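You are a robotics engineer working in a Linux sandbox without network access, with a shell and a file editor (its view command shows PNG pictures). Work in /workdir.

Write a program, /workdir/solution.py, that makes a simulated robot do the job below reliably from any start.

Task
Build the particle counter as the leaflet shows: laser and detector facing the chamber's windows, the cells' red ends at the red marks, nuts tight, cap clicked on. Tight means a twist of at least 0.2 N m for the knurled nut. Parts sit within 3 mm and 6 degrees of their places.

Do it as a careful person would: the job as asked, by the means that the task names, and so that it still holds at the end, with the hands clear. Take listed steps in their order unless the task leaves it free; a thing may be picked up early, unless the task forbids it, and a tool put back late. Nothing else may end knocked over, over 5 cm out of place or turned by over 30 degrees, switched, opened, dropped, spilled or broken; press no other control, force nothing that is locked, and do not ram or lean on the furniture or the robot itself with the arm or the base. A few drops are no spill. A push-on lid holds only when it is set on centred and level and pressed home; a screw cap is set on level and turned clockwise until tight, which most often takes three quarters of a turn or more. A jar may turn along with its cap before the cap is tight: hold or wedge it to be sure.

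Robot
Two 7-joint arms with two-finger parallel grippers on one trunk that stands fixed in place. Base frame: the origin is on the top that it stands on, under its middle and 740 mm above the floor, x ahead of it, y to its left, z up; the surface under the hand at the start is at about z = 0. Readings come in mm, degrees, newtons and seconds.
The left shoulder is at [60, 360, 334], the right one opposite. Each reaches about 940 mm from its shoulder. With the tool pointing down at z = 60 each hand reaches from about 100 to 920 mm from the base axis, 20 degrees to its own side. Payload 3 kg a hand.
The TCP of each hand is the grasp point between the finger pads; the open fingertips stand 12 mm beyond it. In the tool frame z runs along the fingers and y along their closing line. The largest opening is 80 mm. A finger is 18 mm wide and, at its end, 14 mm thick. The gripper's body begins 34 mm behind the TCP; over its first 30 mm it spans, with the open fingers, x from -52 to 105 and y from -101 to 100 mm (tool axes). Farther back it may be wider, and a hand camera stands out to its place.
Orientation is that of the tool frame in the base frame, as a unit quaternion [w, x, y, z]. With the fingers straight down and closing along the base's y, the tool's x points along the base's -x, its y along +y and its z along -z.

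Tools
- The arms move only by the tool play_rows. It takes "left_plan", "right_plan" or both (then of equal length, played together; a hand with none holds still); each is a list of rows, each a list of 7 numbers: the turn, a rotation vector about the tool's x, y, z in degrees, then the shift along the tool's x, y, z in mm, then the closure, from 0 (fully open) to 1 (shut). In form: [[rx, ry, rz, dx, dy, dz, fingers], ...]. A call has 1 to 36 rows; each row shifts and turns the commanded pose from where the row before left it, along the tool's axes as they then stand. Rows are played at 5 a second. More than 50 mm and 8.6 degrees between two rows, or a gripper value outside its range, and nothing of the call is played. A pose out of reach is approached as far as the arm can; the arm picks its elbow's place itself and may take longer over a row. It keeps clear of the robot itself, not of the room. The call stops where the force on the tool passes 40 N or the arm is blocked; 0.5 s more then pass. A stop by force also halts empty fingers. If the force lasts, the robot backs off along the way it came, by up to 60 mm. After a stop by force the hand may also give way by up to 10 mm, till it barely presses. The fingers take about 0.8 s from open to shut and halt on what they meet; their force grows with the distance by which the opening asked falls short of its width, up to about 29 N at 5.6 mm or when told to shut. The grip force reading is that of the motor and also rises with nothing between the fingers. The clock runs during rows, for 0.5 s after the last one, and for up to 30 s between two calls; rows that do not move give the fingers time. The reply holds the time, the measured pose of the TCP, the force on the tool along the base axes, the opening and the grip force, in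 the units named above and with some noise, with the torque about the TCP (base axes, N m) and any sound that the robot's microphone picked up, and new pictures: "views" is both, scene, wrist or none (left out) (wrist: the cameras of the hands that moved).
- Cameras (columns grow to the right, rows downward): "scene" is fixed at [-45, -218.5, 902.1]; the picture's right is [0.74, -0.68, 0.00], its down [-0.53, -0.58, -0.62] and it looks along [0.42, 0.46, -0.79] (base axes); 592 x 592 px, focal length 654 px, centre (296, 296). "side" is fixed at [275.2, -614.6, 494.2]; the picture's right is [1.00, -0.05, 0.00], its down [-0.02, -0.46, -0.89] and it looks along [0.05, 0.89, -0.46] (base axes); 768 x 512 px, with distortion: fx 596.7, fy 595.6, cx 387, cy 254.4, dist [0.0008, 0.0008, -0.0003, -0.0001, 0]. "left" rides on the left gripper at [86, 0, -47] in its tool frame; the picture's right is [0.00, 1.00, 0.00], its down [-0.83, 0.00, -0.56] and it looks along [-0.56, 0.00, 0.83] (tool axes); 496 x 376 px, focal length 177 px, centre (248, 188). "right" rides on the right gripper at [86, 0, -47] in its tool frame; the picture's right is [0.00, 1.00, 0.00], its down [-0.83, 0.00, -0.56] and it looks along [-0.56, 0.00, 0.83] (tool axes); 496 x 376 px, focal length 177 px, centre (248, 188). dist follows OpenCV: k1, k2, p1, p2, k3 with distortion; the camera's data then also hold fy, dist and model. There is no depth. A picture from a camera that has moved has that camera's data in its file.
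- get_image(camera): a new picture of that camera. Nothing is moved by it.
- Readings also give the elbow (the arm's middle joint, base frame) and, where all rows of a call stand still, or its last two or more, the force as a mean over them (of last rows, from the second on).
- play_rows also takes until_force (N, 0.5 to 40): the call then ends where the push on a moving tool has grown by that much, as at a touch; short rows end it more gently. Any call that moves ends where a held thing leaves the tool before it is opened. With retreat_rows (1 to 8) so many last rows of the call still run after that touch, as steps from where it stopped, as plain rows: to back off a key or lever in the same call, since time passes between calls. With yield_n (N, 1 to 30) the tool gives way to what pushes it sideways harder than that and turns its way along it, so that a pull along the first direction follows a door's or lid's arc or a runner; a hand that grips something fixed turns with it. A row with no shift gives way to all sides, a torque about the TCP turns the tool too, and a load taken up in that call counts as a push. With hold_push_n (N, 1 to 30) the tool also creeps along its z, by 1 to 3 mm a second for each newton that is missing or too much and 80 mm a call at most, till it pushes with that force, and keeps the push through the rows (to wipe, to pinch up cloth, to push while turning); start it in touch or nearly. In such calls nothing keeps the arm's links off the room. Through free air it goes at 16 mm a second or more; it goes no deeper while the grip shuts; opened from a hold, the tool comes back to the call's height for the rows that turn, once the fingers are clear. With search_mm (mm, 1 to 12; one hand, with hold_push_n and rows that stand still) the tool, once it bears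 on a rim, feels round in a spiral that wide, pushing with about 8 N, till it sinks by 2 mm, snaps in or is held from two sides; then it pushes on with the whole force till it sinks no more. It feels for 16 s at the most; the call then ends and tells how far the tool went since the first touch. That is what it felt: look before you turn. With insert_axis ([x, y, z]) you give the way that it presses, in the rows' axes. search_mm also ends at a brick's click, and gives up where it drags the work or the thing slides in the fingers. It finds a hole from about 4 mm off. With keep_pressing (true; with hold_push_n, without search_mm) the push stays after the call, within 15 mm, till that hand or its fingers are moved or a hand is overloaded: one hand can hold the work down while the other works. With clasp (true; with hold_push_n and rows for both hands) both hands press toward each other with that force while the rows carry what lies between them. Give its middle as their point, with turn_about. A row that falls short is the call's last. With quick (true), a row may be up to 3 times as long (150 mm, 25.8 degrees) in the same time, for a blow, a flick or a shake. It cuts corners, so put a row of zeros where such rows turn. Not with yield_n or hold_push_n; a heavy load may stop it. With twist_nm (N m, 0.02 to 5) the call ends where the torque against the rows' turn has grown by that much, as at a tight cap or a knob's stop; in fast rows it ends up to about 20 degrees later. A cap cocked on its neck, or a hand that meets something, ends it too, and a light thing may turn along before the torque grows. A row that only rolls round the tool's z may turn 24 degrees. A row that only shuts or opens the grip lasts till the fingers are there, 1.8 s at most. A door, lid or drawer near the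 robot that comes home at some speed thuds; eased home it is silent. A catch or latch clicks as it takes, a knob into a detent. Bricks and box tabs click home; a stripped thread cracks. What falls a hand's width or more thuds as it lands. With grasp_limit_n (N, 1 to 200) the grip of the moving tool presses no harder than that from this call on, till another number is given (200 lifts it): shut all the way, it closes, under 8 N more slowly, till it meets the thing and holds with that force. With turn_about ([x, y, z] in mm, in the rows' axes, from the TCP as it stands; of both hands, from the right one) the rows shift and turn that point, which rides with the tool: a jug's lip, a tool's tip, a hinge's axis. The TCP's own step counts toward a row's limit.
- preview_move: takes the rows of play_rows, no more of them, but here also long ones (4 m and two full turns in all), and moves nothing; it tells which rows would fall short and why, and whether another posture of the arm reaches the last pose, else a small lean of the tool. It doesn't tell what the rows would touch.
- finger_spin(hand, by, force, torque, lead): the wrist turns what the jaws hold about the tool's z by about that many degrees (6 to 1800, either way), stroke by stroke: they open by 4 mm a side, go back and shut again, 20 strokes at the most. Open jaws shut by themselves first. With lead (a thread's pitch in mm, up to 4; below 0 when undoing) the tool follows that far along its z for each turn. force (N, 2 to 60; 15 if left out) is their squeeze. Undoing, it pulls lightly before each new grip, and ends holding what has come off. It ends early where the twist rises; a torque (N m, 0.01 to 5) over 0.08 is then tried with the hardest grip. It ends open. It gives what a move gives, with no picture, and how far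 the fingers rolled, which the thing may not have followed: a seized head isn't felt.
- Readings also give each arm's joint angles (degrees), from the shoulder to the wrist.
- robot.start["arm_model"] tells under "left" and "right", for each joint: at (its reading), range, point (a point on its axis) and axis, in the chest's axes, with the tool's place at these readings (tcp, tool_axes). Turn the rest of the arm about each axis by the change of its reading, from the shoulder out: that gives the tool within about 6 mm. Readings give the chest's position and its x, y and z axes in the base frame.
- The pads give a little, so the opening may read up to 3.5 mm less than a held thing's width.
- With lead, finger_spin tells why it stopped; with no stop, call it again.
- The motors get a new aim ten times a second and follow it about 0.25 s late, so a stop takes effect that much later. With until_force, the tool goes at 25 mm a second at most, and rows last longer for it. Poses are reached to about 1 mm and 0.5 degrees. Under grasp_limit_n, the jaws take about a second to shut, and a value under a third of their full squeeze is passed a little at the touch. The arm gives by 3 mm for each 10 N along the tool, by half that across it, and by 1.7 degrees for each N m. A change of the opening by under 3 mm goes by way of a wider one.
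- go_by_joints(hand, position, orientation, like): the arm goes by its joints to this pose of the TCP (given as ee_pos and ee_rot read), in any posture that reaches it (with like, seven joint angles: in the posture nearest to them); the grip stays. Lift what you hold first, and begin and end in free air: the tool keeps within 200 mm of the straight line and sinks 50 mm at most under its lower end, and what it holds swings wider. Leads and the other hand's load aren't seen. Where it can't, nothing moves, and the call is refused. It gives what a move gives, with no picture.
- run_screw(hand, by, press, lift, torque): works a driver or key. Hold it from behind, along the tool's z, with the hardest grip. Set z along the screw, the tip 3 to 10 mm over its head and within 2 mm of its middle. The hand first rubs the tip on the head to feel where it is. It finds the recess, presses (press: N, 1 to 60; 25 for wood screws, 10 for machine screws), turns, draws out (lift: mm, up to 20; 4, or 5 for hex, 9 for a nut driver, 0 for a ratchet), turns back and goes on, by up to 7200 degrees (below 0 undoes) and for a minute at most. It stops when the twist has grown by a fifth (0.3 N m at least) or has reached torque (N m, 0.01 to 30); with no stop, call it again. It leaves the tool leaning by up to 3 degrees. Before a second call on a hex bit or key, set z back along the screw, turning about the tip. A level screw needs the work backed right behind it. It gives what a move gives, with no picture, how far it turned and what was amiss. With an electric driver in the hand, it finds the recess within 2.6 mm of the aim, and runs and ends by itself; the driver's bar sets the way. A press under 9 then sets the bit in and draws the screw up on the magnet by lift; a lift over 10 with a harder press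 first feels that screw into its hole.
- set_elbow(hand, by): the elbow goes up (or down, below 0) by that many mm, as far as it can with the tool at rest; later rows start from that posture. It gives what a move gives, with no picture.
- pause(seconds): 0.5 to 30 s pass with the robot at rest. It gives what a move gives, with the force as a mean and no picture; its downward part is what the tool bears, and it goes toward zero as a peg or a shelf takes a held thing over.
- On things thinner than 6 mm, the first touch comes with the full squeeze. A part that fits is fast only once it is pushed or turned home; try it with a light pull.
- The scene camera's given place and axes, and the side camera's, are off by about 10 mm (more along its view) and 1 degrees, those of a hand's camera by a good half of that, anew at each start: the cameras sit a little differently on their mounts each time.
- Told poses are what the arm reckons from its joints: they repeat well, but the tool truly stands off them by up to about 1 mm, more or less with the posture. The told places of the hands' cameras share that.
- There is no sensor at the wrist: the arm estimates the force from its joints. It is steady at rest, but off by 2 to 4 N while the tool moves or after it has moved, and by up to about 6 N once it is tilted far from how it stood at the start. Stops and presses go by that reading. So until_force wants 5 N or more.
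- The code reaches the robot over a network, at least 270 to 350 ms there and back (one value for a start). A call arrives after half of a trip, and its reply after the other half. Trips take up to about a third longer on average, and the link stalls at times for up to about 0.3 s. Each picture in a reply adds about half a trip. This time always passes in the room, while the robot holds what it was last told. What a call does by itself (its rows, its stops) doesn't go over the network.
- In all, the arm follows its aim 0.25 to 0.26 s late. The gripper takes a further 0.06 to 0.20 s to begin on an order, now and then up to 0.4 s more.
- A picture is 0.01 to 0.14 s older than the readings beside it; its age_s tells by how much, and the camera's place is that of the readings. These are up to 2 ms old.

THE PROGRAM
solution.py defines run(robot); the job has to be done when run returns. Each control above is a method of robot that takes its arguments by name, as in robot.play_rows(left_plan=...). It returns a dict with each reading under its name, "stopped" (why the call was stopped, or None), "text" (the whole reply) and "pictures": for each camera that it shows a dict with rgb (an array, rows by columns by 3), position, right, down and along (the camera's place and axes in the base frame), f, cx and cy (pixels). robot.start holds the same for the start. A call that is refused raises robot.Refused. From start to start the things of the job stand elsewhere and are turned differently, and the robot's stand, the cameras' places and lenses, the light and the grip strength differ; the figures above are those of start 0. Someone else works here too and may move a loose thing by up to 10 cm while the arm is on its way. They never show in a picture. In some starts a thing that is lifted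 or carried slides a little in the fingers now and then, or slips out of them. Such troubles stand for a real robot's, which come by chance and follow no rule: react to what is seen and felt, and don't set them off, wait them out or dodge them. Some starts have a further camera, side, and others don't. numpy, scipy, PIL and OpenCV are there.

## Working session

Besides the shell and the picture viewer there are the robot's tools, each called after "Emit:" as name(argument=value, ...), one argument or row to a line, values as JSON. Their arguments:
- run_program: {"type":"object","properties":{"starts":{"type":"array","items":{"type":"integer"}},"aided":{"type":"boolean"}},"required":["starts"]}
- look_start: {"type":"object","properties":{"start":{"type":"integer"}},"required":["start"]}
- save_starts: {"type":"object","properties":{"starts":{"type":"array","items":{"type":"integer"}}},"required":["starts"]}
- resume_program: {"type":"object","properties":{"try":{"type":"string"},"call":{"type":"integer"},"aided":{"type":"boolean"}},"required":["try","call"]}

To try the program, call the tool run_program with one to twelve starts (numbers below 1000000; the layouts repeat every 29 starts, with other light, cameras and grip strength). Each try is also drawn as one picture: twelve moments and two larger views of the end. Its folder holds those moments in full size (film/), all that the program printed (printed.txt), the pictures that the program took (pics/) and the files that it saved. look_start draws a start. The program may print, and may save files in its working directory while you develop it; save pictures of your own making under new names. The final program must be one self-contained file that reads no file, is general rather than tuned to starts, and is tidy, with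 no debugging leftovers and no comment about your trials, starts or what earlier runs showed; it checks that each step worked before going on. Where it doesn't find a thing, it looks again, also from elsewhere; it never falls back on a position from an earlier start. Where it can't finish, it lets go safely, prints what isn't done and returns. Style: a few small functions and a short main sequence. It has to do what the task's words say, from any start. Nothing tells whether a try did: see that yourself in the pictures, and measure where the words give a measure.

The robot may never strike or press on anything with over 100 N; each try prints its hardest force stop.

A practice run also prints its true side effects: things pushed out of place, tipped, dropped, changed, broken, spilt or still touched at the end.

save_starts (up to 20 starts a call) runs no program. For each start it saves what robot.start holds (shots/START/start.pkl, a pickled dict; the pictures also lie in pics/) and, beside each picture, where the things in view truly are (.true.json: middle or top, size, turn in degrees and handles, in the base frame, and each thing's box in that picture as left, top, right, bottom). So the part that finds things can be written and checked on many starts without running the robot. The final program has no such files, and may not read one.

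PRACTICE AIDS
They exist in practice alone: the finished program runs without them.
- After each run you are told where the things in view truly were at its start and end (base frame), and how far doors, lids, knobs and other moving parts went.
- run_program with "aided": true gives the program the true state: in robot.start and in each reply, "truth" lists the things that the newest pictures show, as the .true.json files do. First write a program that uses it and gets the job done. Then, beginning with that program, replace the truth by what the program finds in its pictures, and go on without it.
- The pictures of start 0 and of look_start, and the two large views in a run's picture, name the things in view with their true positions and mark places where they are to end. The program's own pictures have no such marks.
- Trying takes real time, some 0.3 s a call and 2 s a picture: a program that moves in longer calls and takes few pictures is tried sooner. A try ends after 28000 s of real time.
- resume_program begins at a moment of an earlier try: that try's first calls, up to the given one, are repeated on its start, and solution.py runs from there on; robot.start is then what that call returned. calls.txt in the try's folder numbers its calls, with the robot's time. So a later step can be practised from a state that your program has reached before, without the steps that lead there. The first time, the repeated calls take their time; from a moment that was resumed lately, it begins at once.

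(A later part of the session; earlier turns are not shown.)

```bash
cd /workdir && cat src/c0_view.py src/d_arm.py src/i_nuts.py src/k_run.py
```

```text
# ---------------------------------------------------------------- pictures

class View:
    """A picture of a hand camera, with its colours referred to the table's wood."""

    def __init__(self, arm, picture):
        self.arm, self.told = arm, camera_pose(picture)
        self.focal, self.centre = picture["f"], np.array([picture["cx"], picture["cy"]]) - 0.5
        self.rgb = cv2.GaussianBlur(np.float32(picture["rgb"]), (0, 0), 0.5)
        self.size = np.array(self.rgb.shape[1::-1])
        self.tool, self.opening = arm.pose, arm.opening
        self.tints = against_wood(tint(self.rgb))

    @property
    def pose(self):
        return shift(*self.arm.told_offset) @ self.told @ self.arm.correction

    def foreign(self):
        """How badly some unknown thing would explain each pixel."""
        return np.min([strangeness(self.tints, colour) for colour in range(ANY)], 0).clip(None, 4) + 3

    def dots(self):
        """How far each pixel is (1) or is not (-1) darker than its surroundings in all directions."""
        light, cross = np.ascontiguousarray(self.tints[..., 2]), np.eye(9, dtype=np.uint8)
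        lines = [np.ones((1, 11), np.uint8), np.ones((11, 1), np.uint8), cross, cross[::-1]]
        darker = np.min([cv2.morphologyEx(light, cv2.MORPH_CLOSE, line) for line in lines], 0) - light
        return 4 * np.sqrt(darker.clip(0, 0.25)) - 1

    def pixels(self, points, pose=None):
        pose = self.pose if pose is None else pose
        seen = (points - pose[:3, 3]) @ pose[:3, :3]
        return seen[..., :2] / np.maximum(seen[..., 2:], 1e-3) * self.focal + self.centre

    def rays(self, pixels):
        return unit(np.c_[(pixels - self.centre) / self.focal, np.ones(len(pixels))]) @ self.pose[:3, :3].T

    def inside(self, pixels, margin=2):
        return ((pixels > margin) & (pixels < self.size - 1 - margin)).all(-1)

    def hand(self):
        return Thing(hand_shape(round(self.opening)), self.pose @ inv(self.arm.mount))

    def cast(self, things, pixels):
        return cast([*things, self.hand()], self.pose[:3, 3], self.rays(pixels))

    def expect(self, things):
        """Notes for each pixel how tall the known thing in it is, and how badly that thing explains its tint."""
        self.colours, self.tops = np.full(self.size[::-1], WOOD, np.uint8), np.zeros(self.size[::-1], np.float32)
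        solids, pose = [], self.pose
        for thing in [*things, self.hand()]:
            solids += zip(np.split(apply(thing.pose, thing.shape.corners), thing.shape.starts), thing.shape.colours)
        for points, colour in sorted(solids, key=lambda solid: solid[0][:, Z].max()):
            pixels = self.pixels(cut_off(points, (points - pose[:3, 3]) @ pose[:3, Z] - 5), pose)
            if len(pixels):
                hull, is_unknown = cv2.convexHull(np.int32(pixels * 16)), colour == ANY and np.ptp(points[:, Z]) > 25
                cv2.fillConvexPoly(self.colours, hull, int(colour), shift=4)
                cv2.fillConvexPoly(self.tops, hull, 999 if is_unknown else points[:, Z].max(), shift=4)
        self.unexplained = np.minimum(strangeness(self.tints, self.colours), self.foreign)

    def evidence(self, points, colours):
        """How far the picture speaks for (1) or against (-1) these colours at the points; and which of them show."""
        pixels = self.pixels(points)
        column, row = np.moveaxis(np.int32(pixels.clip(0, self.size - 1) + 0.5), -1, 0)
        shows = self.inside(pixels) & (self.tops[row, column] < points[..., Z] + 8) & (colours != ANY)
        evidence = np.tanh((self.unexplained[row, column] - strangeness(self.tints[row, column], colours)) / 2)
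        evidence = np.where((colours == METAL) & (self.colours[row, column] == GREY), evidence.clip(0, 1), evidence)
        return np.where(colours == BORE, self.dots[row, column], evidence), shows

    def outline(self, thing, others):
        """The thing's edge points that show, their pixels, their normals and the change of tint across them."""
        shape, eye = thing.shape, apply(inv(thing.pose), self.pose[:3, 3])
        facing = (shape.edge_faces * (eye - shape.edge_points)).sum(-1) > 0
        sharp = (shape.edge_faces[0] * shape.edge_faces[1]).sum(-1) < 0.8
        pixels = self.pixels(apply(thing.pose, shape.edge_points))
        k = np.flatnonzero(((facing[0] != facing[1]) | facing[0] & sharp) & self.inside(pixels, 4))
        way = self.pixels(apply(thing.pose, shape.edge_points[k] + 0.1 * shape.edge_ways[k])) - pixels[k]
        normals = unit(way)[:, ::-1] * (1, -1)
        sides = np.vstack([pixels[k] - 0.4 * normals, pixels[k] + 0.4 * normals])
        depth, owner, colour, face = (a.reshape(2, len(k), *a.shape[1:]) for a in self.cast([thing, *others], sides))
        distance = norm(eye - shape.edge_points[k])
        covered = ((depth < distance * 0.975) & (owner != 0)).any(0) | (depth < distance * 0.975).all(0)
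        plain = (colour[0] == colour[1]) & (((face[0] * face[1]).sum(-1) > 0.8) | (colour[0] == DARK))
        shows = (owner == 0).any(0) & ~covered & ~plain & (colour != ANY).any(0)
        change = (TINTS[colour[1]] - TINTS[colour[0]]) * (colour < METAL).all(0)[:, None]
        return shape.edge_points[k][shows], pixels[k][shows], normals[shows], change[shows]

    def match(self, thing, others, reach):
        """For each edge point that shows: the point, its normal, where the picture has that edge, and how surely."""
        points, pixels, normals, change = self.outline(thing, others)
        steps = np.arange(-reach - 2, reach + 2.1, 0.5)
        line = pixels[:, None] + steps[:, None] * normals[:, None]
        along = 0.7 * normals[:, None, ::-1] * (1, -1)
        rgb, tints = (sample(image, line + along) + sample(image, line - along) for image in (self.rgb, self.tints))
        slope = norm(rgb[:, 5:-1] - rgb[:, 1:-5]) + norm(rgb[:, 4:-2] - rgb[:, 2:-4])
        before, here, after = slope[:, :-2], slope[:, 1:-1], slope[:, 2:]
        seen = (tints[:, 7:-1] - tints[:, 1:-7]) / 2
        wanted = np.maximum(norm(change), 1e-6)[:, None]
        trust = np.where(wanted > 0.2, (seen * change[:, None]).sum(-1) / wanted / np.minimum(0.7 * wanted, 0.4),
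                         np.minimum(norm(seen) / 0.25, 0.6)).clip(0, 1)
        trust *= (here >= before) & (here > after)
        best = np.arange(len(points)), (trust * np.sqrt(here) * np.exp(-(steps[4:-4] / reach) ** 2)).argmax(1)
        fine = (0.25 * (before - after) / np.minimum(before + after - 2 * here, -1e-6))[best].clip(-0.25, 0.25)
        return points, normals, pixels + (steps[4:-4][best[1]] + fine)[:, None] * normals, trust[best]


def cut_off(points, heights):
    """Points that span as much of a convex solid as lies above a plane, from its corners and their heights over it."""
    above = heights > 0
    if above.all():
        return points
    share = heights[above, None] / (heights[above, None] - heights[~above])
    crossings = points[above, None] + share[..., None] * (points[~above] - points[above, None])
    return np.vstack([points[above], crossings.reshape(-1, 3)])


def against_wood(tints):
    """Takes the camera's colour cast and the broad shadows out, going by the table's wood."""
    coarse, wood = tints[::4, ::4], TINTS[WOOD, :2]
    for spread in (0.1, 0.06, 0.04, 0.04):
        weights = np.exp(-(norm(coarse[..., :2] - wood) / spread) ** 2 / 2) * (coarse[..., 0] > 0.18) + 1e-9
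        wood = np.average(coarse[..., :2], (0, 1), weights)
    usual = np.average(coarse[..., 2], None, weights)
    near = [cv2.GaussianBlur(np.float32(image), (0, 0), 9) for image in (weights * (coarse[..., 2] - usual), weights)]
    tints[..., 2] -= usual + cv2.resize(near[0] / (near[1] + 0.1), tints.shape[1::-1])
    tints[..., :2] -= wood - TINTS[WOOD, :2]
    return tints


def sample(image, pixels):
    """The image between its pixels, for a table of pixels."""
    if not pixels.size:
        return np.zeros(pixels.shape[:-1] + image.shape[2:])
    return cv2.remap(image, np.float32(pixels), None, cv2.INTER_LINEAR, borderMode=cv2.BORDER_REPLICATE)


@functools.lru_cache(None)
def hand_shape(opening):
    """What the hand may hide from its own camera."""
    return Shape([block("any", *zip(low, high)) for low, high in hand_boxes(opening)[:7] + [(-1,) * 3, (1,) * 3]], 20)


def settle(misses, start, spread, rounds=4):
    """Robust least squares: the values, held near zero by their spreads, that make the weighted misses small."""
    values = np.array(start, float)
    for _ in range(rounds):
        miss, weight = misses(values)
        if weight[weight > 0.1].sum() < 3:
            break
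        slopes = np.transpose([(misses(values + step)[0] - miss) / 0.01 for step in 0.01 * np.eye(len(values))])
        weight = weight / (1 + (miss / max(0.3, 1.2 * np.median(np.abs(miss[weight > 0.1])))) ** 2)
        stiffness = slopes.T * weight @ slopes + np.diag(1 / np.square(spread))
        values -= np.linalg.solve(stiffness, slopes.T * weight @ miss + values / np.square(spread))
    return values


# ---------------------------------------------------------------- arms

UPPER_ARM, FOREARM, WRIST = np.array([82.5, 0, 316]), np.array([-82.5, 0, 384]), np.array([-88.0, 0, 207])
PARKED = np.array([0, -30, 0, 90, 0, 120, 0.0])
SPHERES = [[(-3, 0, 52, 78), (-78, 0, 46, 81), (3, 0, 134, 75)],
           [(-6, -22, -99, 71), (-8, 78, 3, 66), (-8, -73, 7, 66)],
           [(0, 0, 120, 75), (0, 0, 220, 72), (82, 55, 316, 68), (82, -55, 316, 68)],
           [(0, 0, -300, 70), (0, 10, -220, 72), (0, 60, -150, 60), (0, 70, -75, 58), (4, 78, 6, 62), (-3, -5, 2, 74)],
           [(0, 0, -240, 56), (0, 0, -165, 60),
            (-3, 0, -79, 59), (0, 70, -61, 53), (0, -70, -62, 52), (93, 0, -73, 25), (0, 0, -7, 39)]]
NEAR_END, MOVING, LINKS, FAR_END = slice(0, 7), slice(6, 23), slice(8, 18), slice(14, 23)


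def hand_boxes(opening, closing_to=80):
    """Boxes (low and high corner, tool frame) around the fingers on their way, the body and the camera."""
    inner, outer = min(opening, closing_to) / 2, opening / 2
    fingers = [[(-9, inner, -7), (9, outer + 14.5, 12)], [(-10, inner + 3, -20), (10, outer + 22, -5)],
               [(-11, inner + 8, -34), (11, outer + 27, -18)]]
    fingers += [[(a[0], -b[1], a[2]), (b[0], -a[1], b[2])] for a, b in fingers]
    body = [[(-21, -102, -60), (21, 102, -32)], [(-32, -102, -150), (32, 102, -60)], [(-53, -17, -92), (0, 17, -46)],
            [(0, -8, -100), (80, 8, -62)]]
    camera = [[(68, -16, -84), (x, 16, z)] for x, z in ((86, -42), (96, -49), (106, -56), (113, -64))]
    return np.array(fingers + body + camera, float)


def box_distance(boxes, points):
    """Least distance of the points (in columns) from each box; below zero inside."""
    low, high = np.float32(boxes).transpose(1, 2, 0)[..., None]
    return np.maximum(low - points[:, None], points[:, None] - high).max(0).min(1, initial=99)


def sphere_gaps(these, those):
    """Least room between two sets of spheres, for rows of them."""
    apart = norm(these[..., :, None, :3] - those[..., None, :, :3]) - these[..., :, None, 3] - those[..., None, :, 3]
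    return apart.min((-1, -2))


def within(points, low, high):
    """Those of the points (in columns) that lie between two corners."""
    return points.compress(((points > np.float32(low)[:, None]) & (points < np.float32(high)[:, None])).all(0), 1)


def corners(boxes):
    return np.where(np.array(list(itertools.product((0, 1), repeat=3))), boxes[:, None, 0], boxes[:, None, 1]).reshape(-1, 3)


class Arm:
    """Kinematics, state and basic moves of one arm."""

    def __init__(self, robot, side):
        self.robot, self.side = robot, side
        model = robot.start["arm_model"][side]
        self.shoulder = np.add(robot.start["chest position"], model["point"][0])
        self.limits = np.array(model["range"], float)
        self.signs = np.where(np.arange(7) % 2, 1, np.sign(model["axis"][0][2]))
        self.closure, self.offset, self.failed = 0.0, np.zeros(3), []
        self.read(robot.start)
        self.aim = self.pose
        self.told_mount = inv(self.pose) @ camera_pose(robot.start["pictures"][side])
        self.correction, self.told_offset = np.eye(4), np.zeros(3)

    @property
    def mount(self):
        return self.told_mount @ self.correction

    @property
    def is_parked(self):
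        return np.abs(self.joints - PARKED).max() < 10

    def read(self, reply):
        w, x, y, z = reply[self.side + "_ee_rot"]
        self.pose = shift(*self.offset + reply[self.side + "_ee_pos"])
        self.pose[:3, :3] = Rotation.from_quat([x, y, z, w]).as_matrix()
        self.joints = np.array(reply[self.side + "_joint angles"], float)
        self.opening = reply[self.side + "_grip_width"]
        self.force = np.array(reply[self.side + "_wrist_force"])
        self.reply = reply
        return reply

    def links(self, joints):
        """Tool poses, and spheres (x, y, z, radius) along the arm from its foot to its fingers, for rows of joint angles."""
        q = np.atleast_2d(joints) * self.signs
        head = shift(*self.shoulder) @ turn(Z, q[:, 0])
        upper = head @ turn(Y, q[:, 1]) @ turn(Z, q[:, 2])
        fore = upper @ shift(*UPPER_ARM) @ turn(Y, q[:, 3]) @ shift(*FOREARM) @ turn(Z, q[:, 4])
        tool = fore @ turn(Y, q[:, 5]) @ shift(*WRIST) @ turn(Z, q[:, 6])
        foot = np.broadcast_to(shift(*self.shoulder[:2]), head.shape)
        spheres = [np.c_[link[:, :3] @ (x, y * self.signs[0], z, 1), np.full(len(q), radius)]
                   for link, part in zip((foot, head, upper, fore, tool), SPHERES) for x, y, z, radius in part]
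        return tool, np.stack(spheres, 1)

    def postures(self, pose):
        """All joint angles that give the pose, in steps of the last joint."""
        q7 = np.arange(*np.sort(self.limits[6] * self.signs[6]), 2)
        hand = (pose @ turn(Z, -q7))[:, :3, :3]
        wrist = pose[:3, 3] - self.shoulder - hand @ WRIST
        seen = np.einsum("nji,nj->ni", hand, wrist)
        a, b = norm(UPPER_ARM), norm(FOREARM)
        found = []
        with np.errstate(invalid="ignore"):
            q4 = np.degrees(np.arccos((norm(wrist) ** 2 - a * a - b * b) / (2 * a * b))
                            + np.arccos(UPPER_ARM @ FOREARM / (a * b)))
            bent = turn(Y, -q4)[:, :3, :3] @ UPPER_ARM + FOREARM
            for way in (1, -1):
                q6 = np.degrees(way * np.arccos(bent[:, Z] / np.hypot(seen[:, X], seen[:, Z]))
                                - np.arctan2(seen[:, X], seen[:, Z]))
                across = np.einsum("nij,nj->ni", turn(Y, q6)[:, :3, :3], seen)
                q5 = np.degrees(np.arctan2(0, bent[:, X]) - np.arctan2(across[:, Y], across[:, X]))
                upper = hand @ (turn(Y, -q6) @ turn(Z, -q5) @ turn(Y, -q4))[:, :3, :3]
                for lean in (1, -1):
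                    q123 = np.degrees([np.arctan2(lean * upper[:, Y, Z], lean * upper[:, X, Z]),
                                       lean * np.arccos(upper[:, Z, Z]),
                                       np.arctan2(lean * upper[:, Z, Y], -lean * upper[:, Z, X])])
                    found.append(np.stack([*q123, q4, q5, q6, q7], 1))
        low, high = self.limits.T
        joints = (np.vstack(found) * self.signs - low) % 360 + low
        return joints[((joints > low + 2) & (joints < high - 2)).all(1)]

    def strain(self, joints):
        """How awkward postures are: twisted, near a joint's end or stretched."""
        room = np.minimum(joints - self.limits[:, 0], self.limits[:, 1] - joints)
        return ((joints[:, 2] / 70) ** 2 + (joints[:, 4] / 70) ** 2 + (joints[:, 0] / 130) ** 2
                + (np.maximum(1 - room / (20, 15, 20, 10, 20, 15, 30), 0) ** 2).sum(1) * 4
                + np.maximum(1 - (joints[:, 3] - 27) / 30, 0) ** 2 * 6
                + np.maximum(-joints[:, 1] / 20 - 2, 0) ** 2 + np.maximum(joints[:, 3] / 5 - 32, 0) ** 2)

    def play(self, rows, **options):
        """Plays rows; the aim follows them unless the arm stopped or fell short."""
        plan = [[*map(float, step[3:]), *map(float, step[:3]), self.closure] for step in rows]
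        reply = self.read(self.robot.play_rows(**{self.side + "_plan": plan}, **options))
        for step in rows:
            self.aim = self.aim @ motion(step)
        if reply["stopped"] or max(gap(self.aim, self.pose)) > 6:
            self.aim = self.pose
        return reply

    def slide(self, goal, speed=150, **options):
        """Moves the tool in a straight line; tells whether it got there."""
        way = step_of(inv(self.aim) @ goal)
        count = int(min(max(norm(way[:3]) * 5 / speed, norm(way[3:]) / 6) + 1, 36))
        stations = [self.aim @ motion(way * k / count) for k in range(count + 1)]
        reply = self.play([step_of(inv(a) @ b) for a, b in zip(stations, stations[1:])], **options)
        return not reply["stopped"] and max(gap(goal, self.pose)) < 3

    def swing(self, joints, pose):
        x, y, z, w = Rotation.from_matrix(pose[:3, :3]).as_quat().tolist()
        reply = self.read(self.robot.go_by_joints(hand=self.side, position=(pose[:3, 3] - self.offset).tolist(),
                                                  orientation=[w, x, y, z], like=joints.tolist()))
        self.aim = pose if not reply["stopped"] and max(gap(pose, self.pose)) < 3 else self.pose
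        if reply["stopped"]:
            raise Trouble("the %s arm was stopped on its way" % self.side)

    def open_to(self, opening):
        self.closure = float(np.clip(1 - opening / 80, 0, 1))
        return self.play([np.zeros(6)])

    def align(self, views):
        """Makes the told places of the camera agree with those of the tool."""
        matrix = np.vstack([np.c_[view.told[:3, :3], np.eye(3)] for view in views])
        apart = np.concatenate([(view.tool - view.told @ inv(self.told_mount))[:3, 3] for view in views])
        self.told_offset = np.linalg.lstsq(matrix, apart, rcond=0.02)[0][3:]
        self.told_mount = motion(np.mean([step_of(inv(view.tool) @ shift(*self.told_offset) @ view.told)
                                          for view in views], 0))

    def shift_frame(self, offset):
        """Lets this arm's positions agree with the common frame."""
        self.offset, self.told_offset = self.offset + offset, self.told_offset + offset
        self.pose, self.aim = shift(*offset) @ self.pose, shift(*offset) @ self.aim

    def picture(self):
        return View(self, self.play([np.zeros(6)], views="wrist")["pictures"][self.side])


def camera_pose(picture):
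    pose = shift(*picture["position"])
    pose[:3, :3] = Rotation.from_matrix(np.transpose([picture[k] for k in ("right", "down", "along")])).as_matrix()
    return pose
# ---------------------------------------------------------------- nuts

OPEN_ON_NUT, TIGHT = 33, 0.2


def turning_stops(room, seat):
    """(sweep, stop) for an upright hand on a nut: how far it has room to turn, about each heading."""
    poses = seat @ turn(Z, np.arange(0, 360, 2)) @ shift(z=13.5) @ DOWN
    clear = [room.hand_gap(pose, hand_boxes(OPEN_ON_NUT, 26)) > 1.5 for pose in poses]
    sweeps = np.minimum(4 * ndimage.distance_transform_edt(np.tile(clear, 3))[180:360] - 4, 66)
    return [(sweep, best_stop(room, [Stop(200 / sweep, pose, OPEN_ON_NUT, None)], 40))
            for sweep, pose in zip(sweeps, poses) if sweep >= 8]


def strokes(arm, centre, sweep, count, twist):
    """Turns the nut clockwise in strokes about the centre pose; tells whether it stood against that twist."""
    arm.open_to(OPEN_ON_NUT)
    arm.slide(centre @ turn(Z, -sweep / 2), 60)
    steps, opened = int(np.ceil(sweep / 22)), arm.closure
    rolls = [0, *[sweep / steps / 2] * 2 * steps, 0, 0, *[-sweep / steps] * steps, 0]
    closures = [1] * (2 * steps + 2) + [opened] * (steps + 2)
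    rows = [[0, 0, float(roll), 0, 0, 0, closure] for roll, closure in zip(rolls, closures)]
    reply = arm.read(arm.robot.play_rows(**{arm.side + "_plan": rows * min(count, 36 // len(rows))}, twist_nm=twist))
    arm.aim = arm.pose
    arm.open_to(OPEN_ON_NUT)
    log("strokes", count, twist, reply["stopped"], arm.force, step_of(inv(centre) @ arm.pose))
    return "torque" in (reply["stopped"] or "")


def thread_left(bench, name, view):
    """How far the nut still stands above the board."""
    others = bench.others(name)
    view.expect(others)
    nut = best_of(fitted([view], SHAPES["nut"], shift(z=-down) @ bench.seat(name), others, (0.4, 0.4, 4, 0, 0, 0))
                  for down in (0, THREAD / 2, THREAD))
    log(name, "thread", nut.score, nut.pose[Z, 3], view=view, thing=nut)
    if nut.score < 0.15:
        raise Lost(name)
    bench.things[name] = nut
    return nut.pose[Z, 3] - bench.seat(name)[Z, 3] + THREAD


def tighten(bench, name):
    """Runs the nut down till it stands against the twist asked for; tells whether it is then seen on the board."""
    options = [(stop.cost, sweep, stop, arm) for arm in bench.arms
               for sweep, stop in turning_stops(bench.room(arm, name).around(bench.seat(name)), bench.seat(name))
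               if stop.joints is not None]
    if not options:
        raise Trouble("no hand has room to turn the %s" % name)
    _, sweep, stop, arm = min(options, key=lambda option: option[0])
    log(name, "turn", arm.side, sweep, stop.cost, stop.pose[:2, X])
    view = approach(bench, arm, stop)
    thread_left(bench, name, view)
    centre = as_seen(bench, view, stop.pose)
    if not arm.slide(centre, 25, until_force=10):
        raise NoWay("the hand does not get down to the %s" % name)
    tight = False
    for _ in range(32):
        if strokes(arm, centre, sweep, 5, TIGHT):
            for _ in range(2):
                strokes(arm, centre, min(sweep, 22), 1, 2 * TIGHT)
            tight = strokes(arm, centre, min(sweep, 22), 1, TIGHT)
            if tight:
                break
    arm.slide(shift(z=LIFT) @ centre, 60)
    return thread_left(bench, name, arm.picture()) < 2.5 and tight


# ---------------------------------------------------------------- the job

def run(robot):
    bench, undone = Bench(robot), list(SEATS)
    try:
        bench.survey()
        for name in SEATS:
            with contextlib.suppress(Trouble):
                persist(bench, clear_away, name)
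        for name in SEATS:
            persist(bench, install, name)
            if kind_of(name) == "nut":
                persist(bench, tighten, name)
            undone.remove(name)
    except (Trouble, robot.Refused) as trouble:
        print("Not done: %s (%s)." % (", ".join(undone), trouble))
    with contextlib.suppress(Trouble, robot.Refused):
        let_go(bench)
        for arm in bench.arms:
            bench.park(arm)
```

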